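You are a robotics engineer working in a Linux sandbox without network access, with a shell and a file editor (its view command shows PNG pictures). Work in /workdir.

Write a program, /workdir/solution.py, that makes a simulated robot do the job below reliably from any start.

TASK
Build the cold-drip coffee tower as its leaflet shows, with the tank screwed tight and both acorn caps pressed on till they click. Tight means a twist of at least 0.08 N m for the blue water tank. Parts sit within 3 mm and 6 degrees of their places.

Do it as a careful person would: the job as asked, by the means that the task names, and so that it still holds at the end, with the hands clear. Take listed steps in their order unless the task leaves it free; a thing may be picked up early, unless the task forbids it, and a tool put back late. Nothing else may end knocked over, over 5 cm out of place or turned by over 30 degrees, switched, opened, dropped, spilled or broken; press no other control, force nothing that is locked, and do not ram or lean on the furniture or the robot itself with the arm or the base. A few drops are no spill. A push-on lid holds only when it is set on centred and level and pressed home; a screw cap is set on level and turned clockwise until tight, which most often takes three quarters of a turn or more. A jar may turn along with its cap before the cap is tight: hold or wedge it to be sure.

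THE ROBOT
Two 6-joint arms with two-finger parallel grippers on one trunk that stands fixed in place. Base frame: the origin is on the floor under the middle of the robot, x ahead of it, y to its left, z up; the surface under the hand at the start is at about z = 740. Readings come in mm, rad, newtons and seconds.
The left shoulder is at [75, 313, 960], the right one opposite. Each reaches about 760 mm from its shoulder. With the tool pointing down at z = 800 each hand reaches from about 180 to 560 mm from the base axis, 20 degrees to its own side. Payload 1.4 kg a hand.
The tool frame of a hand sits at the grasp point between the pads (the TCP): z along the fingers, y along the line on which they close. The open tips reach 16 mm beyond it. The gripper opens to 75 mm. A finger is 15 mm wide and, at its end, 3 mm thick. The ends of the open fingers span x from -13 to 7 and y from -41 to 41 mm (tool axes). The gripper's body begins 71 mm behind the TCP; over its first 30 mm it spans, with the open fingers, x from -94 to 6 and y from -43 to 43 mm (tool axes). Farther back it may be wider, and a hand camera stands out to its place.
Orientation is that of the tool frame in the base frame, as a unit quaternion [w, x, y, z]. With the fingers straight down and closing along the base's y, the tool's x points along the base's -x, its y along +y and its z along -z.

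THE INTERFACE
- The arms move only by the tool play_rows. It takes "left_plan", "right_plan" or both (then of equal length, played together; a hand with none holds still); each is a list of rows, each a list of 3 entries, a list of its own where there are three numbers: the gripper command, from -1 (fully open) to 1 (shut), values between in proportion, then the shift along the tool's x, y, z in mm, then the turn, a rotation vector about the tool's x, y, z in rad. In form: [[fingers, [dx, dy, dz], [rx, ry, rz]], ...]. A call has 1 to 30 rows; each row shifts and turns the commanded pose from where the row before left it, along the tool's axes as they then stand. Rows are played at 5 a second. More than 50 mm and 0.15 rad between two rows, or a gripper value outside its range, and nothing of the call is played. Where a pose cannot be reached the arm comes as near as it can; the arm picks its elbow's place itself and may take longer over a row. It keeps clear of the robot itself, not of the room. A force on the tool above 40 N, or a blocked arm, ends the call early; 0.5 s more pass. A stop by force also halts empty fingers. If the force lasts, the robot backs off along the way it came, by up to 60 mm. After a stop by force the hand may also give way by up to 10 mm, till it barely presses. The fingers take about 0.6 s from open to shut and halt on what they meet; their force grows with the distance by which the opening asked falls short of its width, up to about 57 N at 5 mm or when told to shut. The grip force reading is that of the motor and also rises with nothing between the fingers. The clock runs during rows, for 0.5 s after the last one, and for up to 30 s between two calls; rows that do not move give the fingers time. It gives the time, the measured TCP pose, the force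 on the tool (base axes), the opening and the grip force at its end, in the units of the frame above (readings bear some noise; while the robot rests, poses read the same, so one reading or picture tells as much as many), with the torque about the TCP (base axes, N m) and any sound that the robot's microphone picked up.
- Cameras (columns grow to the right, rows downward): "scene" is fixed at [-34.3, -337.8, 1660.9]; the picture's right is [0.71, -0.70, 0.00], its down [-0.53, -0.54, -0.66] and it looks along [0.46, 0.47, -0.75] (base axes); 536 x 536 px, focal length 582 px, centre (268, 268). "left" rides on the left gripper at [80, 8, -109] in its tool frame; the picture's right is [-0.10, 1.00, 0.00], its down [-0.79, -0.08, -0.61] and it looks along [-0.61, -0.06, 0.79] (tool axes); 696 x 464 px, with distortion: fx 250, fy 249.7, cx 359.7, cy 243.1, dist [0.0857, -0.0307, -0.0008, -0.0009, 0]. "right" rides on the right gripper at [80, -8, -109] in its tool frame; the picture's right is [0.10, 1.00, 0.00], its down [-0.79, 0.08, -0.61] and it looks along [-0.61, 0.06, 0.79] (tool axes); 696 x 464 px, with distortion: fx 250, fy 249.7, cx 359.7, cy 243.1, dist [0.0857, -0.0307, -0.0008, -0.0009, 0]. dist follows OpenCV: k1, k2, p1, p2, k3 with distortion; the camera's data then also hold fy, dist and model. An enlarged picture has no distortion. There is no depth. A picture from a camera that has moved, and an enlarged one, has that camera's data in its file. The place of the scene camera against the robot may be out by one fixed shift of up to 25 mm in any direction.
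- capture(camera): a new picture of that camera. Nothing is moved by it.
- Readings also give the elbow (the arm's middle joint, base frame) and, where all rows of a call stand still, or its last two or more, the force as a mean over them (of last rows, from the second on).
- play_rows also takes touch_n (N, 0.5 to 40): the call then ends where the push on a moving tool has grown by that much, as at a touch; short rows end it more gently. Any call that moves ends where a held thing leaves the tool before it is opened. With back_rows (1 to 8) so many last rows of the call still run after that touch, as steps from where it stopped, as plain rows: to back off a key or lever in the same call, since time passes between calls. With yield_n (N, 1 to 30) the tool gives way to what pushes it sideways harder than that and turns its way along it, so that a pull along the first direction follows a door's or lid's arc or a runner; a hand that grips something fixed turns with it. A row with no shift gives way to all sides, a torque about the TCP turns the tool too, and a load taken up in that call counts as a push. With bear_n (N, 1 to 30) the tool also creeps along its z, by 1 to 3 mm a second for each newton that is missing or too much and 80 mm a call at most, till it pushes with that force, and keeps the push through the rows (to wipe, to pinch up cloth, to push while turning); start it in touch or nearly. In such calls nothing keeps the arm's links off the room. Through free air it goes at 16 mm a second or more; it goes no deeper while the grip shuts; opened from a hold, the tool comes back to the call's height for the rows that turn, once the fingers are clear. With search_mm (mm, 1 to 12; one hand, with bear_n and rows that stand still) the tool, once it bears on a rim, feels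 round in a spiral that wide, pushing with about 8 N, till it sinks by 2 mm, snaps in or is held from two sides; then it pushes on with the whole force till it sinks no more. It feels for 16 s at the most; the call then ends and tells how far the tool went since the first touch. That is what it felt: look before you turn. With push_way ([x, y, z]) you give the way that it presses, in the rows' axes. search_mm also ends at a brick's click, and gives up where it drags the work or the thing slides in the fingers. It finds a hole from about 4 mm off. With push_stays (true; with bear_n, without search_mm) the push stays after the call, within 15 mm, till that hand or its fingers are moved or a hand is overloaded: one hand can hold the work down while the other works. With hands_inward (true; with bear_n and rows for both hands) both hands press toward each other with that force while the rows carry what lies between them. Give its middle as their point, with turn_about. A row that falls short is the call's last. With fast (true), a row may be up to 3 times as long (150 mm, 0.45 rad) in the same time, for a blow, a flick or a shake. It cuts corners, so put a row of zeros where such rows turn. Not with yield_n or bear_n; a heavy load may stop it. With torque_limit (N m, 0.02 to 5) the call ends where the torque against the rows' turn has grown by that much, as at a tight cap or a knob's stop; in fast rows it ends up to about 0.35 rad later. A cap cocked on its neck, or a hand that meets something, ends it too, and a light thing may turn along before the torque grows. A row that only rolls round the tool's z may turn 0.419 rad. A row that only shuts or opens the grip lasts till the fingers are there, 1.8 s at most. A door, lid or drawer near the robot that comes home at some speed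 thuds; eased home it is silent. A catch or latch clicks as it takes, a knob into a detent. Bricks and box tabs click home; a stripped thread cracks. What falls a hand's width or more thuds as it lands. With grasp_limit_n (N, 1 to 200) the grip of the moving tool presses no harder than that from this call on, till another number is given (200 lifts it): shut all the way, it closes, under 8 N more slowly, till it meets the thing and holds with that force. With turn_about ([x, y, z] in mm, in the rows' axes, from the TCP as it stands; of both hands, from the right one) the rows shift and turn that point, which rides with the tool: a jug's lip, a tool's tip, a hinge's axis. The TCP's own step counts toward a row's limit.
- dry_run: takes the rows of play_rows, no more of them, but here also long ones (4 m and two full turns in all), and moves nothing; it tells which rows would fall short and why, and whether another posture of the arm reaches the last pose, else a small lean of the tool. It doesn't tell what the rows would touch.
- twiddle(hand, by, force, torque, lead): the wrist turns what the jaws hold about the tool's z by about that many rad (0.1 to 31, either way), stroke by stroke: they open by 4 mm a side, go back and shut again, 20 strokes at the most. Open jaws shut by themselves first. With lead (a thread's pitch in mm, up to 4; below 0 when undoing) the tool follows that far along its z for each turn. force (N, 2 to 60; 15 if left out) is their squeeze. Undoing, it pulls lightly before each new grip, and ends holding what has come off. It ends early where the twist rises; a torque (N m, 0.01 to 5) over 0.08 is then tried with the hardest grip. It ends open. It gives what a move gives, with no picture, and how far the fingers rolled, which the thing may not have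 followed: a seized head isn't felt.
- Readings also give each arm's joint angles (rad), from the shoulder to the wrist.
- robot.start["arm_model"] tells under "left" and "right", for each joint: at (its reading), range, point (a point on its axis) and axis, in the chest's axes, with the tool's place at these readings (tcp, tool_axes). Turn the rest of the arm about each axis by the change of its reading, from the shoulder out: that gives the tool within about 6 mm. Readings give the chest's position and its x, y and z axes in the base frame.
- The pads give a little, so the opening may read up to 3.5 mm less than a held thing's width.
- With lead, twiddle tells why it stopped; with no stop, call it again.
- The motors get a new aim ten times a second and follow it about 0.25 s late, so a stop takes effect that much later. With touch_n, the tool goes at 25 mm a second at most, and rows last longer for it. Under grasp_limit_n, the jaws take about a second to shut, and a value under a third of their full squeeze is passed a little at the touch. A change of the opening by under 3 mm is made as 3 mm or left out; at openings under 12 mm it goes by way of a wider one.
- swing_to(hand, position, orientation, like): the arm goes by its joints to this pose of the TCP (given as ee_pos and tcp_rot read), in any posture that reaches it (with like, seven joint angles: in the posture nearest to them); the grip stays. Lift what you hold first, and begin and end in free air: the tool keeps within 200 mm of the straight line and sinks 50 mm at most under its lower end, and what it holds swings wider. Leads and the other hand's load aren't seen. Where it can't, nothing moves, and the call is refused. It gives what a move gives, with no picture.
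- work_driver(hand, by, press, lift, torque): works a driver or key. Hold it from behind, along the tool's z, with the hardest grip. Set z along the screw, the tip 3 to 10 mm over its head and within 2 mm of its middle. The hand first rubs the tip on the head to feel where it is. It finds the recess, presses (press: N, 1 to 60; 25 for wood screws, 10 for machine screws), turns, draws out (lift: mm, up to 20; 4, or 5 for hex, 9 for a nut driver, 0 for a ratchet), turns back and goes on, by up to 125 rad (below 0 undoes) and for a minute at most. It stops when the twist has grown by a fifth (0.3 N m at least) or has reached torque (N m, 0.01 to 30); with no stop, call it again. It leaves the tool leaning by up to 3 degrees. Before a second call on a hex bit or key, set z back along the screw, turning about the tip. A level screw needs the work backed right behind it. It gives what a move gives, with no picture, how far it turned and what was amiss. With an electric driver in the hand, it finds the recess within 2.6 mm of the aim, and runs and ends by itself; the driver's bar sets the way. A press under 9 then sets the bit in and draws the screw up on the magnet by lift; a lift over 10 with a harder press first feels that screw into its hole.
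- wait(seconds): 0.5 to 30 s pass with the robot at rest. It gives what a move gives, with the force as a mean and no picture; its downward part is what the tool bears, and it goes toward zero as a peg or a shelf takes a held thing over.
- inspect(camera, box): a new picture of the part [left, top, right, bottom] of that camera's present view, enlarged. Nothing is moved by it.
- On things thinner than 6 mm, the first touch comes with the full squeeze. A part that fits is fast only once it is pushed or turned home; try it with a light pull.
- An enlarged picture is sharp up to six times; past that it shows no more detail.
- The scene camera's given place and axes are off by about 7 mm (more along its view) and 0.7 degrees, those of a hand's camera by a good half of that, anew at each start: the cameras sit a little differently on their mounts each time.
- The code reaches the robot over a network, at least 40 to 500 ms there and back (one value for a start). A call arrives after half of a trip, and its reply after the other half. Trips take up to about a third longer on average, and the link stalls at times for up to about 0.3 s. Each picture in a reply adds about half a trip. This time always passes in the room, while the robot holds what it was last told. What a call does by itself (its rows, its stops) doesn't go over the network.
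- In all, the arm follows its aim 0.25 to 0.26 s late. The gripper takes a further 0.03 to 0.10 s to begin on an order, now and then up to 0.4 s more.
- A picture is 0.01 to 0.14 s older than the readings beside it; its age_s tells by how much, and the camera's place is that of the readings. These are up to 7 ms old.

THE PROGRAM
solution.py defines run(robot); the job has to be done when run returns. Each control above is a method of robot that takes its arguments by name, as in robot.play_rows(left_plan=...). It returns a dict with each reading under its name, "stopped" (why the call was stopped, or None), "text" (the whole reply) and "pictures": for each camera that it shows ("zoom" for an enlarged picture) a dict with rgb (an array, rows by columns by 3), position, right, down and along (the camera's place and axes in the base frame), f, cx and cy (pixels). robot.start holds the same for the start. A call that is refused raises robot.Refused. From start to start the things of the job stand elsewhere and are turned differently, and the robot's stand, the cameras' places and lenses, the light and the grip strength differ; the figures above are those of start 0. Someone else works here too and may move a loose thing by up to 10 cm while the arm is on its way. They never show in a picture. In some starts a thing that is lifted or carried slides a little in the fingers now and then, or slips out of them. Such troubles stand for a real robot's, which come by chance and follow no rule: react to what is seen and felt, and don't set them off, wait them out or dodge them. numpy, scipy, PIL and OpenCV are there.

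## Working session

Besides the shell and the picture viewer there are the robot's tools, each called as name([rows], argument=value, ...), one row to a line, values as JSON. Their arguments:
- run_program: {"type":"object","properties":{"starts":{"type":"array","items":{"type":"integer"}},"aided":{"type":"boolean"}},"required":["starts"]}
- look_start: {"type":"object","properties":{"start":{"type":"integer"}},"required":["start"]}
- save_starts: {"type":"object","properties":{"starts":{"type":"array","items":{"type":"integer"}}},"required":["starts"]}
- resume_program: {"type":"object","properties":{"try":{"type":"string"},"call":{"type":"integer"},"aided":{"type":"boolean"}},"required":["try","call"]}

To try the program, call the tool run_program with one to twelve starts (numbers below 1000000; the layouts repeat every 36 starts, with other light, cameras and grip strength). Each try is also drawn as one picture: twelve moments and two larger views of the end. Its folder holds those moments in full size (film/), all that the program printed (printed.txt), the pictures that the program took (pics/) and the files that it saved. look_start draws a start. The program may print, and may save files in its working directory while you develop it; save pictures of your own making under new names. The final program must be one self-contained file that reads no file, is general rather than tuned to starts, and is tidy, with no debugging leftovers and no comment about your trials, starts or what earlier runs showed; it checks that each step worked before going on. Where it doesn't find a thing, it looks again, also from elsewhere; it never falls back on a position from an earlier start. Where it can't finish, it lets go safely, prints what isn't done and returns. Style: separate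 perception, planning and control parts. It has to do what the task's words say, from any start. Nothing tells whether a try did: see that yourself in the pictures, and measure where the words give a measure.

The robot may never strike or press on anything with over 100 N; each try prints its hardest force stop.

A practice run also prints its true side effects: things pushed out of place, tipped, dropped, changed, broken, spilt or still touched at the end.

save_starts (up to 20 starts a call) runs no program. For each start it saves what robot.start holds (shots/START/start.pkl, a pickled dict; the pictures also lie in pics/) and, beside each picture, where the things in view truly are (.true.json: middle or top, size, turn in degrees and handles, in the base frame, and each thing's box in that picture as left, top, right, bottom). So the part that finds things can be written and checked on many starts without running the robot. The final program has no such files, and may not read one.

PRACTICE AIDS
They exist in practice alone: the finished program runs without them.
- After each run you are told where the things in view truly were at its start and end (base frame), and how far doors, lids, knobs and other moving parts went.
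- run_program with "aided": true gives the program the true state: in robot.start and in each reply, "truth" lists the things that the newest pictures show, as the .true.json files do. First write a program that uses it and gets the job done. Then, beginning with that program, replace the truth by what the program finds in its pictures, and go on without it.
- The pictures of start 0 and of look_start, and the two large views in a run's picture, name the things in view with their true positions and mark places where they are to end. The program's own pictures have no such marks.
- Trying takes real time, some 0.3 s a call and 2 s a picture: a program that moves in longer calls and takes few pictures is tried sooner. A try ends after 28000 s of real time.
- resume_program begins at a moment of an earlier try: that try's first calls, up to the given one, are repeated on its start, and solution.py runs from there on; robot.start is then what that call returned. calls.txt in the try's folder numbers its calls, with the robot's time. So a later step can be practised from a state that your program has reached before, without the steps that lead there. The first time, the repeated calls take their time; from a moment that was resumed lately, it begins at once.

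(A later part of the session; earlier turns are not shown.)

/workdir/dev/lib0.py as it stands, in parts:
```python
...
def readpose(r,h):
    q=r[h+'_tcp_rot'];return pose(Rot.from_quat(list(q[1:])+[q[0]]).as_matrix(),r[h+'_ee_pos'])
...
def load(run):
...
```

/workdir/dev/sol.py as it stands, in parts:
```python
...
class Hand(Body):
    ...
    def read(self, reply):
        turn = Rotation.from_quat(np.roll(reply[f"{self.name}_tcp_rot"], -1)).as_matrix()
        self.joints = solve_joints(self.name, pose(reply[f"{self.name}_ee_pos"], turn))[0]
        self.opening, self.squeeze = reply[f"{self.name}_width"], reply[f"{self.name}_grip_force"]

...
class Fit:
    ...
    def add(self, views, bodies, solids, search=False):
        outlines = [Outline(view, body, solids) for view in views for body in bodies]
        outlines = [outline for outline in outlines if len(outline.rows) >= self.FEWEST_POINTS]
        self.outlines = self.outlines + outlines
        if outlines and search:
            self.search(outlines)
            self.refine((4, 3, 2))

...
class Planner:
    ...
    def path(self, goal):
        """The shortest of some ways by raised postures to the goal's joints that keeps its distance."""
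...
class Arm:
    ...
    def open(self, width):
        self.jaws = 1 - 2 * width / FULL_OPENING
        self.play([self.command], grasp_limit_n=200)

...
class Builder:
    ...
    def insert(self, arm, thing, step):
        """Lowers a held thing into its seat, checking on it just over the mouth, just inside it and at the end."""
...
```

resume_program(try="053_start54", call=970, aided=true)

```text
start 54: the program ran to its end; ended at 1349 s after 66 calls; force stops 0; side effects: tower carafe on the floor; tower collar on the floor; tower cup on the floor; tower filter on the floor; tower dish on the floor; tower upper0 on the floor; picture: runs/058_start54/film.png
truly, at the start (base frame, mm): tower base middle [563.0, 202.0, 753.0], turned -118.0 degrees; cork pad middle [372.0, 606.0, 756.0], turned -123.0 degrees; small carafe middle [345.0, 517.0, 770.0], turned -95.0 degrees; carafe funnel middle [365.0, 393.0, 750.0], turned -83.0 degrees; two-pin post middle [621.0, 12.0, 809.0], turned -86.0 degrees; two-pin post middle [625.0, -48.0, 809.0], turned -86.0 degrees; round-hole shelf middle [493.0, 477.0, 757.0], turned -77.0 degrees; brass collar middle [412.0, 312.0, 747.0], turned -100.0 degrees; amber brew cup middle [370.0, 220.0, 770.0], turned -97.0 degrees; stemmed filter middle [414.0, 136.0, 765.0], turned -88.0 degrees; drip dish middle [383.0, 56.0, 747.0], turned -94.0 degrees; socket post middle [629.0, -108.0, 798.0], turned -86.0 degrees; socket post middle [633.0, -168.0, 798.0], turned -86.0 degrees; square-hole shelf middle [584.0, 498.0, 757.0], turned -77.0 degrees; drip valve middle [507.0, -16.0, 772.0], turned -106.0 degrees; tank lid middle [460.0, -222.0, 752.0], turned -89.0 degrees
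truly, at the end (base frame, mm): tower base middle [563.0, 202.0, 753.0], turned -118.0 degrees; cork pad middle [563.0, 202.0, 755.0], turned -166.0 degrees; small carafe middle [563.0, 203.0, 789.0], turned -144.0 degrees; carafe funnel middle [458.0, 306.0, 750.0], turned -55.0 degrees; two-pin post middle [544.0, 147.0, 814.0], turned -83.0 degrees; round-hole shelf middle [578.0, 208.0, 856.0], turned -113.0 degrees; brass collar middle [580.0, 207.0, 862.0], turned -105.0 degrees; amber brew cup middle [582.0, 206.0, 876.0], turned -79.0 degrees; stemmed filter middle [582.0, 206.0, 875.0], turned -46.0 degrees; drip dish middle [586.0, 203.0, 907.0], turned -51.0 degrees; socket post middle [680.0, 203.0, 852.0], turned -77.0 degrees; socket post middle [576.0, 155.0, 911.0], turned -88.0 degrees; square-hole shelf middle [644.0, 184.0, 916.0], turned -155.0 degrees; drip valve middle [646.0, 184.0, 919.0], turned -155.0 degrees; tank lid middle [460.0, -222.0, 752.0], turned -89.0 degrees; acorn cap middle [703.0, 209.0, 900.0], turned -101.0 degrees
JOLT (10, (39, 20, -4, 10, -5, 0)) open 42/126 rim [-14.7   1.6  -6.7] tilt 39 lean -0.3
```

```bash
cd /workdir && python3 - <<'EOF'
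import json,glob
for s in range(20):
    out=set()
    for f in glob.glob('shots/%d/**/*.true.json'%s,recursive=True):
        d=json.load(open(f)); d=d if isinstance(d,list) else d.get('things',d)
        for t in d:
            if 'tank' in t['name'] and 'lid' not in t['name']: out.add((t['name'],t.get('yaw',t.get('turn'))))
    print(s,out,end='; ')
EOF
```

```text
0 set(); 1 set(); 2 set(); 3 set(); 4 set(); 5 set(); 6 set(); 7 set(); 8 set(); 9 set(); 10 set(); 11 set(); 12 set(); 13 set(); 14 set(); 15 set(); 16 set(); 17 set(); 18 set(); 19 set(); 
```

```bash
cd /workdir && python3 - <<'EOF'
import sys,glob; sys.path.insert(0,'dev')
import lib0
for d in sorted(glob.glob('runs/0[0-5]*')):
    try: L=lib0.load(d)
    except Exception: continue
    hit=[(i,t['centre'],t['yaw']) for i,e in enumerate(L) for t in e['r'].get('truth') or [] if 'tank' in t['name'] and 'lid' not in t['name']]
    if hit: print(d,len(hit),hit[0])
EOF
ls shots/7 shots/7/* | head; grep "shut left" runs/058_start54/out.txt | cut -c1-40 | tr '\n' ' '
```

```text
shots/7/start.pkl

shots/7:
pics
start.pkl

shots/7/pics:
000_left.json
000_left.png
000_left.true.json
   shut left 55.5 tilt 41 head -61 hand     shut left 55.0 tilt 39 head -37 hand     shut left 55.0 tilt 39 head -29 hand     shut left 55.5 tilt 39 head -22 hand     shut left 55.2 tilt 39 head -15 hand     shut left 54.8 tilt 39 head -8 hand m    shut left 54.8 tilt 39 head -31 hand     shut left 55.2 tilt 39 head -24 hand     shut left 55.5 tilt 39 head -17 hand     shut left 55.0 tilt 39 head -10 hand     shut left 55.0 tilt 39 head -33 hand     shut left 55.0 tilt 39 head -26 hand  Traceback (most recent call last):
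  File "<stdin>", line 6, in <module>
TypeError: list indices must be integers or slices, not str
```

```bash
cd /workdir && cat > dev/yaws.py <<'EOF'
import sys,glob,re,pickle; sys.path.insert(0,'/workdir/dev')
import lib0,numpy as np
thrown={'023_start7':871,'023_start13':902,'023_start14':935,'023_start17':809,'051_start13':863,'053_start52':877,'053_start54':971,'053_start46':864}
def head(r):
    y=lib0.readpose(r,'left')[:3,1]; return np.degrees(np.arctan2(y[1],y[0]))-90
W=lambda a:(a+180)%360-180
for pat in sys.argv[1:]:
  for d in sorted(glob.glob('/workdir/runs/'+pat+'*')):
    n=d.split('/')[-1];txt=open(d+'/out.txt').read()
    if "STEP ('tank'" not in txt: continue
    c0=int(re.findall(r'CHECKPOINT \S+ call (\d+)',txt[:txt.index("STEP ('tank'")])[-1])
    L=lib0.load(d);valve=lambda r:next(t for t in r['truth'] if 'valve' in t['name'])
    yaw=valve(L[0]['r'])['yaw'];h0=None;out=[]
    for i in range(c0+1,min(len(L),thrown.get(n,1e9)+1)):
        e=L[i]
        if e['name']!='play_rows' or e['tag']['h']!='left': continue
        w=e['tag']['where']
        if w[-2]=='shut':
            if 'screw_tight' not in w and out: break
            h0=head(e['r'])
        if (w[-2]=='open' or i==thrown.get(n)) and h0 is not None:
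            r=L[i-1]['r'];yaw+=W(head(r)-h0);h0=None;out.append((W(yaw),W(yaw-valve(r)['yaw']),W(yaw-head(r))))
    print('%-12s'%n,'T' if n in thrown else ' ',*['%4d'%o[1] for o in out[:14]],*(['| abs %d rel hand %d'%(out[-1][0],out[-1][2])] if n in thrown else []))
EOF
python3 dev/yaws.py 023 051 053 | sort -k2,2 -s | cut -c1-150
```

```text
051_start7       -1 -102  157   57  -43 -143  116   16  -84  175   74   44
023_start18       7  -82 -172   98    8  -82 -172   98    8  -82 -172   97   43   27
051_start1      -10 -109  150   49  -50 -150  109   10  -89  170   69   67
051_start8      -11  -85 -160  125   48  -25 -101 -177  107   33  -41 -116  167   92
051_start4      -32 -127  137   42  -53 -148  115   20  -74 -170   94   11
023_start4      -34 -128  137   42  -52 -148  116   21  -73 -168   96   14   -6
023_start6      -36 -121  154   69  -15 -101  173   87    2  -83 -167  107   22    1
023_start0      -37 -135  121   21  -77 -178   80  -20 -120  139   39    8   -7  -32
023_start3      -66 -160  103    8  -87  177   82  -12 -109  155   59  -22  -42  -62
051_start2      -79 -167  101   11  -78 -168  101   10  -79 -168  100   10  -35
053_start55     -17  -96 -176  104   24  -56 -136  143   62  -18  -97 -177  102   24
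023_start11     -26 -101 -175  106   32  -44 -117  166   91   15  -59 -134  150   75
053_start36     -32 -122  146   56  -34 -124  145   54  -35 -125  143   53    1
053_start51     -33 -133  126   25  -74 -174   85  -15 -115  144   44   10
053_start42     -36 -120  154   69  -15 -100  172   88    2  -81 -166  108   22   -1
053_start39     -64 -159  105    7  -86  178   82  -12 -106  155   61  -29  -43
051_start14     -65 -149  125   40  -45 -130  143   58  -26 -111  164   78   -6  -28
023_start7   T   -2 -100  157 | abs 43 rel hand 109
023_start13  T  -71 -164   99    4 | abs -34 rel hand 19
023_start14  T  -58  -56 | abs -89 rel hand -124
023_start17  T  -30 | abs -107 rel hand -74
051_start13  T  -74 -179   75  -30 -135  118   12    0 | abs -40 rel hand -74
053_start46  T   23 | abs -64 rel hand -59
053_start52  T  -16 -115 | abs 149 rel hand -148
053_start54  T    2  -97  161   61  -38 -139  119 | abs -1 rel hand 58
```

```bash
cd /workdir && for d in runs/048_*; do echo "$d $(grep -c CYCLE $d/out.txt) $(grep -v '^  ' $d/out.txt | tail -2 | tr '\n' ' ' | cut -c1-170)"; done; tail -22 runs/048_start0/solution.py | cut -c1-200; head -12 dev/events.py | cut -c1-200
```

```text
runs/048_start0 0 FAIL Boom() [('run', 2065), ('on_valve', 2056), ('harsh', 2049), ('move', 2043), ('do', 2038)] CHECKPOINT end call 608 t 808.3 cpu 61 rss 228 16:44 
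runs/048_start11 0 FAIL Boom() [('run', 2065), ('on_valve', 2056), ('harsh', 2049), ('grip', 2042), ('do', 2038)] CHECKPOINT end call 689 t 1020.2 cpu 62 rss 228 16:47 
runs/048_start13 0 FAIL Setback("the valve isn't seen at the tower") [('run', 2065), ('on_valve', 2055), ('look_at_tower', 1691)] CHECKPOINT end call 595 t 879.2 cpu 74 rss 228 16:46 
runs/048_start14 0 FAIL Setback("the square-hole shelf can't be put in") [('run', 2064), ('do', 2061), ('accomplish', 1914)] CHECKPOINT end call 588 t 788.0 cpu 78 rss 228 16:38 
runs/048_start17 0 FAIL Boom() [('run', 2065), ('on_valve', 2056), ('harsh', 2049), ('move', 2043), ('do', 2038)] CHECKPOINT end call 679 t 1063.6 cpu 70 rss 228 16:48 
runs/048_start4 0 FAIL Boom() [('run', 2064), ('on_valve', 2056), ('harsh', 2049), ('grip', 2042), ('do', 2038)] CHECKPOINT end call 537 t 647.8 cpu 60 rss 228 16:39 
runs/048_start47 0 FAIL Boom() [('run', 2064), ('on_valve', 2056), ('harsh', 2049), ('grip', 2042), ('do', 2038)] CHECKPOINT end call 431 t 559.1 cpu 51 rss 222 16:37 
runs/048_start53 0 FAIL Boom() [('run', 2065), ('on_valve', 2056), ('harsh', 2049), ('grip', 2042), ('do', 2038)] CHECKPOINT end call 697 t 1007.6 cpu 70 rss 222 16:48 
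runs/048_start6 0 FAIL Boom() [('run', 2064), ('on_valve', 2056), ('harsh', 2049), ('move', 2043), ('do', 2038)] CHECKPOINT end call 438 t 575.4 cpu 51 rss 221 16:36 
runs/048_start7 0 FAIL Boom() [('run', 2064), ('on_valve', 2056), ('harsh', 2049), ('grip', 2042), ('do', 2038)] CHECKPOINT end call 454 t 625.1 cpu 51 rss 221 16:38 
    print('QUIET', label, *b.out); arm.call('wait', seconds=0.5)
def on_valve(B, label):
    arm = B.arms['left']; valve = B.scene.tower['valve', 0]; DEV['step'] = ('valve', 0)
    tool = tool_pose(valve.position + 39 * UP, 33 * DEG, bearing('left', valve.position) - 15 * DEG) @ pose(-PINCH)
    arm.jaws = 1 - 2 * 45 / 75; B.go(arm, arm.hand.joints_for(backed_off(tool))[0]); B.look_at_tower(arm, valve, ('valve', 0)); arm.steer(tool, PINCH, 1.2, 1.0)
    checkpoint(B, label); harsh(B, arm, 22, 45, label); arm.slide(backed_off(arm.hand.pose))
def run(robot):
    B = begin(robot)
    def do(*names):
        for step in STEPS:
            if step[0] in names: DEV['step'] = step; print('STEP', step); B.accomplish(step)
    try:
        B.survey(); checkpoint(B, 'survey')
        do('two-pin post', 'round-hole shelf', 'socket post', 'square-hole shelf', 'valve'); on_valve(B, 'bare')
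        do('acorn cap'); on_valve(B, 'caps')
        def screw(arm, tank, step):
            middle = shifted(B.tool_for(arm, tank, step, 0), -B.scene.seat(*step)[0][:3, 3]); foot = inverse(middle)[:3, 3]
            tool = pose(tank.position) @ middle; arm.bear(3, foot, tool)
            for _ in range(2): tool = arm.turn(-10 * DEG, foot, tool)
            arm.ease(); checkpoint(B, 'tank'); harsh(B, arm, 22, 75, 'tank'); arm.jaws = -1.0
        B.screw_tight = screw; do('tank')
    except Exception: fail(); checkpoint(B, 'end')
# things that moved while no hand was shut on them
import sys,glob; sys.path.insert(0,'/workdir/dev')
import lib0,numpy as np
for run in sorted(glob.glob('/workdir/runs/%s*'%sys.argv[1])):
    L=lib0.load(run);last={};print(run.split('/')[-1])
    for n,e in enumerate(L):
        r=e['r']
        if 'left_ee_pos' in r: S=r
        T=r.get('truth') or []
        for t in T:
            if 'post' in t['name'] or 'cap' in t['name']: continue
            c=np.array(t['centre']);d=min(np.linalg.norm(c-S[h+'_ee_pos']) for h in ('left','right'))
```

```bash
cd /workdir && wc -l src/*
```

```text
   163 src/10_geometry.py
   211 src/20_shapes.py
   112 src/30_kit.py
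   150 src/40_perception.py
   178 src/41_fit.py
   145 src/42_calibration.py
    56 src/43_finder.py
   185 src/44_scene.py
   211 src/50_planning.py
   164 src/60_control.py
   454 src/70_job.py
  2029 total
```

```bash
cd /workdir && cat src/70_job.py
```

```text
# ======================================================================================
# The job
# ======================================================================================

# Tool poses (x, y, z, then tilt, heading and roll in degrees) from which the cameras cover the table.
SURVEY = {
    "left": [(300, 330, 980, 10, 60, 10), (380, 270, 940, 0, 20, 0), (330, 190, 1030, 25, 15, -25),
             (370, 70, 950, 5, -35, 0), (480, 140, 960, 15, 25, 20), (430, 200, 1060, 35, -50, -30),
             (480, 330, 950, 15, -40, -20), (470, 460, 960, 20, 50, -10), (330, 380, 1040, 15, -15, 15),
             (360, 500, 950, 5, 5, 0)],
    "right": [(340, -260, 950, 5, 15, 0), (480, -230, 960, 20, 10, -15), (400, -200, 1060, 35, 65, 30),
              (500, -150, 960, 25, 60, 20), (360, -10, 1000, 15, 50, 15), (450, 20, 970, 25, 10, 0),
              (470, -60, 960, 20, -10, -20), (380, -110, 940, 0, -15, 0), (300, -120, 970, 10, -25, -15),
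              (330, -260, 1040, 20, 5, 15)],
}
WHOLE_VIEW, NEAR_VIEW = [0, 0, 696, 464], [165, 0, 555, 260]
PUSH_STEP, HARDEST_PUSH = 3, 30
FIRM_TWIST = 0.14  # N m over the free run; the task asks for 0.08, the rest covers the reading's doubt
MOST_STROKES, MOST_TRIES = 30, 5


def survey_poses(hand):
    return [tool_pose(row[:3], *np.multiply(row[3:], DEG)) for row in SURVEY[hand]]


class Builder:
    def __init__(self, robot):
        self.hands = {name: Hand(name, robot.start) for name in HANDS}
        self.sounds = set()
        self.arms = {name: Arm(robot, hand, list(self.hands.values()), self.sounds) for name, hand in self.hands.items()}
        self.scene = Scene(self.hands)
        self.eyes = Eyes(robot, self.scene)
        self.to_do, self.doubted = list(STEPS), set()
        self.taken_at = {}  # for each thing, its pose when it was picked up
        self.left_by = {}  # for each step, the hand that put its part in, and the tool's pose about the part's foot

    def other(self, arm):
        return self.arms[OTHER[arm.hand.name]]

    def rest_joints(self, arm):
        return arm.hand.joints_for(tool_pose((290, 420 * SIDE[arm.hand.name], 1020), 15 * DEG, 0))[0]

    def travel(self, arm, joints):
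        """Takes an arm to a posture through free air."""
        arm.regain_step()
        route = Planner(self.scene, arm.hand).path(joints)
        if route is None:
            raise Setback(f"no free way for the {arm.hand.name} arm")
        arm.follow(route, Arm.BRISK)
        arm.hand.deviation = np.zeros(6)

    def go(self, arm, joints):
        """Takes an arm to a posture once the other one is out of its way."""
        self.rest(self.other(arm))
        self.travel(arm, joints)

    def rest(self, arm):
        if travel(arm.hand.joints - self.rest_joints(arm)) > 40:
            self.travel(arm, self.rest_joints(arm))

    def survey(self):
        """Calibrates both arms and finds the kit."""
        wide, near = [], []
        self.arms["right"].follow([self.rest_joints(self.arms["right"])], Arm.BRISK)
        for name, arm in self.arms.items():
            for tool in survey_poses(name):
                arm.follow([solve_joints(name, tool)[0]], Arm.BRISK)
                posture = copy.copy(arm.hand)
                wide.append(self.eyes.view(posture, WHOLE_VIEW))
                near.append(self.eyes.view(posture, NEAR_VIEW))
            locate_camera(arm.hand, wide[-len(SURVEY[name]):])
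        self.scene.add_leaflet(Calibration(list(self.hands.values()), wide).solve())
        self.scene.take_stock(near)
        self.persist(self.scene.add_holders)

    def sweep(self, shift):
        """Views of the table from those poses of the survey, shifted, that the arms can take."""
        views = []
        for name, arm in self.arms.items():
            for tool in survey_poses(name) if not self.scene.held_by(arm.hand) else []:
                joints, room = arm.hand.joints_for(shifted(tool, shift))
                if room > Planner.LEAST_ROOM and Planner(self.scene, arm.hand, [self.other(arm).hand]).is_roomy(joints):
                    arm.jaws = -1.0
                    self.go(arm, joints)
                    views.append(self.eyes.view(copy.copy(arm.hand), NEAR_VIEW))
                    self.scene.place_camera(views[-1])
        return views

    def seek(self):
        """Looks from new places till nothing of the kit is missing."""
        for shift, rigour in (((-15, 25, -10), 1.0), ((20, -30, -25), 0.55)):
            if self.scene.missing():
                self.scene.take_stock(self.sweep(shift), rigour)
        if self.scene.missing():
            raise Setback(f"not found: {', '.join(self.scene.missing())}")
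        if BASE not in self.scene.tower:
            self.scene.found_tower()

    def hold(self, arm, thing, doubt):
        """Notes that a thing rides with a hand, and by how much (mm) it may have slid between the jaws."""
        spread = (doubt, 0.4, doubt, 0.4 * doubt, 2 * doubt, 0.6 * doubt)
        thing.settle(thing.pose, spread, arm.hand, arm.hand.pose @ pose(PINCH))

    def check_standing(self, arm, thing, doubt=2.0):
        self.scene.stand(thing, thing.pose, doubt)
        fit = self.eyes.look([arm.hand], apply(thing.pose, thing.shape.skin), [[thing]])
        if fit.support(thing) < 0.5:
            raise Lost(thing)

    def pick(self, arm, thing, tool):
        part = PARTS[thing.name]
        grip = inverse(thing.pose) @ tool
        arm.jaws = 1 - 2 * open_width(thing) / FULL_OPENING
        self.go(arm, arm.hand.joints_for(backed_off(tool))[0])
        self.check_standing(arm, thing)
        arm.steer(thing.pose @ grip, PINCH, 1.2, 1.0)
        arm.shut(part.squeeze)
        self.check_grip(arm, thing)
        local = inverse(arm.hand.pose) @ thing.pose
        thing.settle(arm.hand.pose @ shifted(local, (0, -apply(local, apply(grip, PINCH))[1], 0)), np.zeros(6))
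        self.hold(arm, thing, 2.0)
        self.taken_at[thing] = thing.pose
        arm.slide(shifted(arm.hand.pose, LIFT * UP))
        self.check_held(arm, thing)

    def check_grip(self, arm, thing):
        if not arm.grips(PARTS[thing.name].width):
            raise Lost(thing)

    def check_held(self, arm, thing):
        self.check_grip(arm, thing)
        self.hold(arm, thing, 2.0)
        fit = self.eyes.look([arm.hand], apply(thing.pose, thing.shape.skin), [[thing]])
        if fit.support(thing) < 0.35:
            raise Setback(f"the {thing.name} isn't seen in the hand")

    def look_at_tower(self, arm, thing, step, doubt=1.0):
        """Measures the tower and the part for a step with both cameras; gives the part's way to its seat."""
        self.scene.straighten()
        if thing.parent is arm.hand:
            self.check_grip(arm, thing)
            self.hold(arm, thing, doubt)
        points = np.vstack([apply(frame, thing.shape.skin) for frame in (thing.pose, self.scene.seat(*step)[0])])
        tower = [part for part in self.scene.tower.values() if part is not thing and part.name not in BURIED]
        fit = self.eyes.look([arm.hand, self.other(arm).hand], points, [tower, [thing]])
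        if fit.support(*tower) < 0.3:
            raise Lost(self.scene.tower[BASE])
        if fit.support(thing) < 0.35:
            raise Lost(thing)
        return self.scene.seat(*step)[0][:3, 3] - thing.position

    def watch(self, arm, thing, step, seated):
        """Brings the other hand's camera to where it sees a part's seat from the side, clear of the seated tool."""
        helper, part, (seat, host) = self.other(arm), PARTS[thing.name], self.scene.seat(*step)
        mouth = apply(seat, circle(min(thing.shape.radius, 25), part.depth + 3, 8)[:, :3])
        screens = arm.hand.solids() + [(body.shape, body.pose) for body in self.scene.things if body not in (thing, host)]
        planner = Planner(self.scene, helper.hand)
        swings = np.arange(-60, 61, 30) * DEG if thing.name == "tank" else [0]
        for tool in [backed_off(seated), *(turned(seated, swing * UP, seat[:3, 3]) for swing in swings)]:
            planner.avoid(arm.hand.at(arm.hand.joints_for(tool)[0]))
        joints = planner.watch_post(mouth, screens, (arm.hand.pose @ arm.hand.mount)[:3, 3])
        if joints is None:
            raise Setback("no place to watch from")
        helper.jaws = -1.0
        self.travel(helper, joints)

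    def tool_for(self, arm, thing, step, height):
        """The tool's pose that has a held thing upright at a height over its seat."""
        seat, period = self.scene.seat(*step)[0], PARTS[thing.name].period
        yaw = yaw_of(upright(thing.pose))
        if period:
            yaw += wrapped(yaw_of(seat) - yaw, period)
        return pose(seat[:3, 3] + height * UP, yaw * UP) @ inverse(thing.pose) @ arm.hand.pose

    def station(self, step):
        part = PARTS[step[0]]
        return Station(self.scene.seat(*step)[0], part.depth + HOVER, part.period, True)

    def put_back(self, arm, thing):
        """Returns a held thing to where it was taken from."""
        tool = self.taken_at[thing] @ inverse(thing.pose) @ arm.hand.pose
        self.go(arm, arm.hand.joints_for(shifted(tool, LIFT * UP))[0])
        arm.lower(tool, apply(inverse(arm.hand.pose), thing.position), self.taken_at[thing][2, 3] + HOVER)
        self.scene.stand(thing, self.taken_at[thing])
        self.let_go(arm, thing)

    def carry(self, arm, thing, station):
        """Brings a held thing over a station."""
        grip = inverse(thing.pose) @ arm.hand.pose
        tool = Planner(self.scene, arm.hand, [thing, self.other(arm).hand]).best_turn(thing, grip, station)[1]
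        if tool is None:
            self.put_back(arm, thing)
            raise Setback(f"the {thing.name} can't be put in as it was held")
        rise = station.frame[2, 3] + station.rise - (tool @ inverse(grip))[2, 3]
        self.go(arm, arm.hand.joints_for(shifted(tool, rise * UP))[0])

    def set_down(self, arm, thing, station):
        """Stands a held thing on the table."""
        self.carry(arm, thing, station)
        self.check_held(arm, thing)
        frame = pose(station.frame[:3, 3], upright(thing.pose)[:3, :3])
        tool = frame @ inverse(thing.pose) @ arm.hand.pose
        arm.steer(shifted(tool, 5 * UP), PINCH, 3, 2)
        arm.slide(shifted(tool, -4 * UP), Arm.CREEP)
        self.scene.stand(thing, frame)
        self.let_go(arm, thing)

    def lower(self, arm, thing, step, height):
        """Lowers a held thing to a height over its seat; gives the way that it is then seen to have left."""
        mouth = self.scene.seat(*step)[0][2, 3] + PARTS[thing.name].entry
        arm.lower(self.tool_for(arm, thing, step, height), apply(inverse(arm.hand.pose), thing.position), mouth)
        return self.look_at_tower(arm, thing, step)

    def insert(self, arm, thing, step):
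        """Lowers a held thing into its seat, checking on it just over the mouth, just inside it and at the end."""
        part = PARTS[thing.name]
        self.look_at_tower(arm, thing, step, 2.0)
        arm.slide(self.tool_for(arm, thing, step, part.depth + 13))
        for _ in range(6):
            end = drop_height(thing.name, inverse(thing.pose) @ arm.hand.pose) + part.proud + 0.7
            way = self.lower(arm, thing, step, part.entry + 7)
            if -way[2] > part.entry + 4 and norm(way[:2]) > 1:
                self.lower(arm, thing, step, part.entry + 3)
            way = self.lower(arm, thing, step, max(part.entry - 5, end))
            if end + 1 < -way[2] < part.entry - 2:
                way = self.lower(arm, thing, step, end)
            if -way[2] < end + 1.6 and norm(way[:2]) < 8:
                return
            arm.slide(shifted(arm.hand.pose, max(part.entry + 9 + way[2], 0) * UP))
            self.look_at_tower(arm, thing, step, 2.0)
        raise Setback(f"the {thing.name} doesn't go in")

    def press_home(self, arm, cap):
        """Pushes a held cap down, ever harder, till it clicks."""
        tool, foot = arm.hand.pose, apply(inverse(arm.hand.pose), cap.position)
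        for _ in range(HARDEST_PUSH // PUSH_STEP):
            if not self.sounds & CLICKS:
                arm.bear(PUSH_STEP, foot, tool)
        arm.ease()

    def stroke(self, arm, tool, foot, span, near_seat, idle_twists):
        """Turns the held tank clockwise about its foot, noting the twists of its free run; tells whether it got firm."""
        idle = np.median(idle_twists[-20:] or [0.1])
        count = int(span / ((5 if near_seat else 15) * DEG)) + 1
        twists, firm = [idle], False
        arm.bear(PUSH_STEP * (1 + near_seat), foot, tool)
        while len(twists) <= count and not firm:
            tool = arm.turn(-span / count, foot, tool)
            twists.append(arm.twist())
            firm = min(twists[-2:]) > idle + FIRM_TWIST or twists[-1] > idle + 2 * FIRM_TWIST
        arm.ease()
        idle_twists += [] if firm else twists[1:]
        return firm

    def screw_tight(self, arm, tank, step):
        """Turns the tank on, stroke by stroke, till it is seen down on its seat and holds against the twist."""
        planner = Planner(self.scene, arm.hand, [tank])
        first, last = planner.swing(tank, 1), planner.swing(tank, -1)
        grip = self.left_by[step][1]
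        angle, height, idle_twists = 0.0, tank.position[2] - self.scene.seat(*step)[0][2, 3], []
        for _ in range(MOST_STROKES):
            tool = pose(tank.position, angle * UP) @ grip
            firm = self.stroke(arm, tool, inverse(grip)[:3, 3], angle - last, height < 1.0, idle_twists)
            arm.open(FULL_OPENING)
            height = -self.look_at_tower(arm, tank, step)[2]
            if firm and height < 0.6:
                return
            arm.trace([pose(tank.position, swing * UP) @ grip for swing in np.linspace(last, first, 20)], Arm.BRISK)
            angle = first
            arm.steer(pose(tank.position, angle * UP) @ grip, PINCH, 1.2, 2.0)
            arm.shut(PARTS[tank.name].squeeze)
            self.check_grip(arm, tank)
        raise Setback("the tank doesn't get tight")

    def let_go(self, arm, thing):
        if arm.jaws > 0.99:
            arm.ease()
            arm.shut(3)
            arm.open(open_width(thing))
        arm.rise()
        arm.slide(backed_off(arm.hand.pose))

    def fasten(self, arm, thing, step):
        """Fastens a part that is held in its seat, if it needs that, and lets go of it."""
        if thing.name == "acorn cap":
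            self.press_home(arm, thing)
        if thing.name == "tank":
            self.screw_tight(arm, thing, step)
        self.let_go(arm, thing)

    def check_seated(self, arm, thing, step):
        """Checks that a part sits in its seat; one that stands too high counts as loose again."""
        height = -self.look_at_tower(arm, thing, step)[2]
        if height > PARTS[thing.name].proud + 2:
            self.scene.stand(self.scene.tower.pop(step), thing.pose)
            raise Setback(f"the {thing.name} isn't down in its seat")
        if thing.name == "acorn cap" and height > 0.5 and not self.sounds & CLICKS:
            raise Setback("the acorn cap hasn't clicked")

    def draw(self, arm, shelf, pull):
        """Draws a shelf along its tray by its middle hole."""
        tool = Planner(self.scene, arm.hand, [shelf]).hook(shelf, pull)
        if tool is None:
            raise Setback(f"the {shelf.name} is out of reach")
        grip = inverse(shelf.pose) @ tool
        arm.jaws = -1.0
        self.go(arm, arm.hand.joints_for(shifted(tool, 35 * UP))[0])
        self.check_standing(arm, shelf)
        arm.shut(10)
        arm.steer(shifted(shelf.pose @ grip, 14 * UP), PINCH, 1.5, 3)
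        arm.steer(shelf.pose @ grip, PINCH, 3, 1.5, tries=4)
        arm.slide(shifted(shelf.pose @ grip, pull))
        self.scene.stand(shelf, shifted(shelf.pose, pull))
        arm.slide(shifted(arm.hand.pose, 45 * UP))
        arm.open(FULL_OPENING)
        self.check_standing(arm, shelf, 6)

    def relay(self, thing, step):
        """Brings a thing to where the left hand can take it."""
        name, end = step
        if name == "square-hole shelf" and thing.position[2] > TABLE_Z + 6:
            near_end = min(apply(self.scene.tray, [(0, 63, 12), (0, -63, 12)]), key=lambda end: end[0])
            if norm(near_end - thing.position) > 30:
                return self.draw(self.arms["left"], thing, (near_end - thing.position) * LEVEL)
        if name.endswith("post"):
            if end < 0:
                raise Setback(f"the {name} is out of reach")
            self.build((name, -end))
            post = self.scene.tower.pop((name, -end))
            return self.scene.stand(post, post.pose)
        for arm in reversed(self.arms.values()):
            planner = Planner(self.scene, arm.hand, [thing, self.other(arm).hand])
            for station in planner.free_spots(thing)[:40] if planner.best_grip(thing) is not None else []:
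                tool = planner.best_grip(thing, station)
                if tool is not None:
                    self.pick(arm, thing, tool)
                    return self.set_down(arm, thing, station)
        raise Setback(f"the {name} is out of reach")

    def fetch(self, step):
        """Takes the part for a step into a hand that can put it in, unless one has it already."""
        for arm in self.arms.values():
            for thing in self.scene.held_by(arm.hand):
                return arm, thing
        for _ in range(3):
            things = sorted(self.scene.loose(step[0]), key=lambda thing: norm(thing.position - SHOULDER["left"]))
            for arm, thing in itertools.product(self.arms.values(), things):
                tool = Planner(self.scene, arm.hand, [thing, self.other(arm).hand]).best_grip(thing, self.station(step))
                if tool is not None:
                    self.pick(arm, thing, tool)
                    return arm, thing
            self.relay(things[0], step)
        raise Setback(f"the {step[0]} is out of reach")

    def put_in(self, step):
        """Brings the part for a step into its seat, and keeps hold of it."""
        arm, thing = self.fetch(step)
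        self.carry(arm, thing, self.station(step))
        self.watch(arm, thing, step, self.tool_for(arm, thing, step, 0))
        self.insert(arm, thing, step)
        self.left_by[step] = arm.hand.name, shifted(self.tool_for(arm, thing, step, 0), -self.scene.seat(*step)[0][:3, 3])
        self.scene.tower[step] = thing
        self.scene.straighten()
        self.fasten(arm, thing, step)

    def come_back(self, step):
        """Looks afresh at a part that is in the tower already, and takes hold of it if it has to be fastened."""
        name, grip = self.left_by[step]
        arm, thing = self.arms[name], self.scene.tower[step]
        arm.jaws = 1 - 2 * open_width(thing) / FULL_OPENING
        self.go(arm, arm.hand.joints_for(backed_off(shifted(grip, thing.position)))[0])
        self.watch(arm, thing, step, shifted(grip, thing.position))
        self.look_at_tower(arm, thing, step)
        if PARTS[thing.name].proud:
            arm.steer(shifted(grip, thing.position), PINCH, 1.2, 1.0)
            arm.shut(PARTS[thing.name].squeeze)
            self.check_grip(arm, thing)
            self.fasten(arm, thing, step)

    def build(self, step):
        self.sounds -= CLICKS
        if step in self.scene.tower:
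            self.come_back(step)
        else:
            self.put_in(step)
        self.check_seated(self.arms[self.left_by[step][0]], self.scene.tower[step], step)

    def get_clear(self, arm):
        """Draws a hand back into free air: upward with what it still holds, else open and backward."""
        arm.call("wait", seconds=1)
        for thing in self.scene.held_by(arm.hand):
            if not arm.grips(PARTS[thing.name].width):
                self.scene.forget(thing)
        away = shifted(arm.hand.pose, LIFT * UP)
        if not self.scene.held_by(arm.hand):
            arm.open(min(arm.hand.opening + 2 * JAW_GAP * (arm.jaws > 0.99), FULL_OPENING))
            away = backed_off(arm.hand.pose)
        if not Planner(self.scene, arm.hand).is_roomy(arm.hand.joints):
            tools = [blend(arm.hand.pose, away, share) for share in (1, 0.7, 0.4)]
            arm.slide(next((tool for tool in tools if arm.hand.joints_for(tool)[1] > 0.02), arm.hand.pose))

    def recover(self, setback):
        """Gives up what isn't where it was taken to be, a part of the tower at the second time; gets the hands clear."""
        if isinstance(setback, Lost) and not isinstance(setback.thing.parent, Hand):
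            if setback.thing in self.doubted or setback.thing not in self.scene.tower.values():
                self.scene.forget(setback.thing)
            self.doubted.add(setback.thing)
        for arm in self.arms.values():
            self.get_clear(arm)

    def persist(self, action):
        """Does something once the whole kit is found, and tries again after setbacks."""
        trouble, self.doubted = None, set()
        for _ in range(MOST_TRIES):
            try:
                if trouble:
                    print(f"Trying again: {trouble}.")
                    self.recover(trouble)
                self.seek()
                return action()
            except Setback as setback:
                trouble = setback
        raise trouble

    def assemble(self):
        """Takes the leaflet's steps in turn; if a cap is heard to come off, the caps are pressed home again."""
        for _ in range(2 * len(STEPS)):
            if not self.to_do:
                return
            self.persist(lambda: self.build(self.to_do[0]))
            self.to_do[:1] = [step for step in self.scene.tower if step[0] == "acorn cap" and POP in self.sounds]
            self.sounds.clear()

    def withdraw(self):
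        """Empties both hands and parks them."""
        for arm in self.arms.values():
            self.get_clear(arm)
            for thing in self.scene.held_by(arm.hand):
                self.put_back(arm, thing)
        for arm in reversed(self.arms.values()):
            self.rest(arm)


def run(robot):
    builder = Builder(robot)
    for stages in ((builder.survey, builder.assemble), (builder.withdraw,)):
        try:
            for stage in stages:
                stage()
        except Exception as trouble:
            print(f"Stopped: {trouble}.")
    print(f"Not done: {', '.join(name for name, _ in builder.to_do)}." if builder.to_do else "The tower is built.")
```

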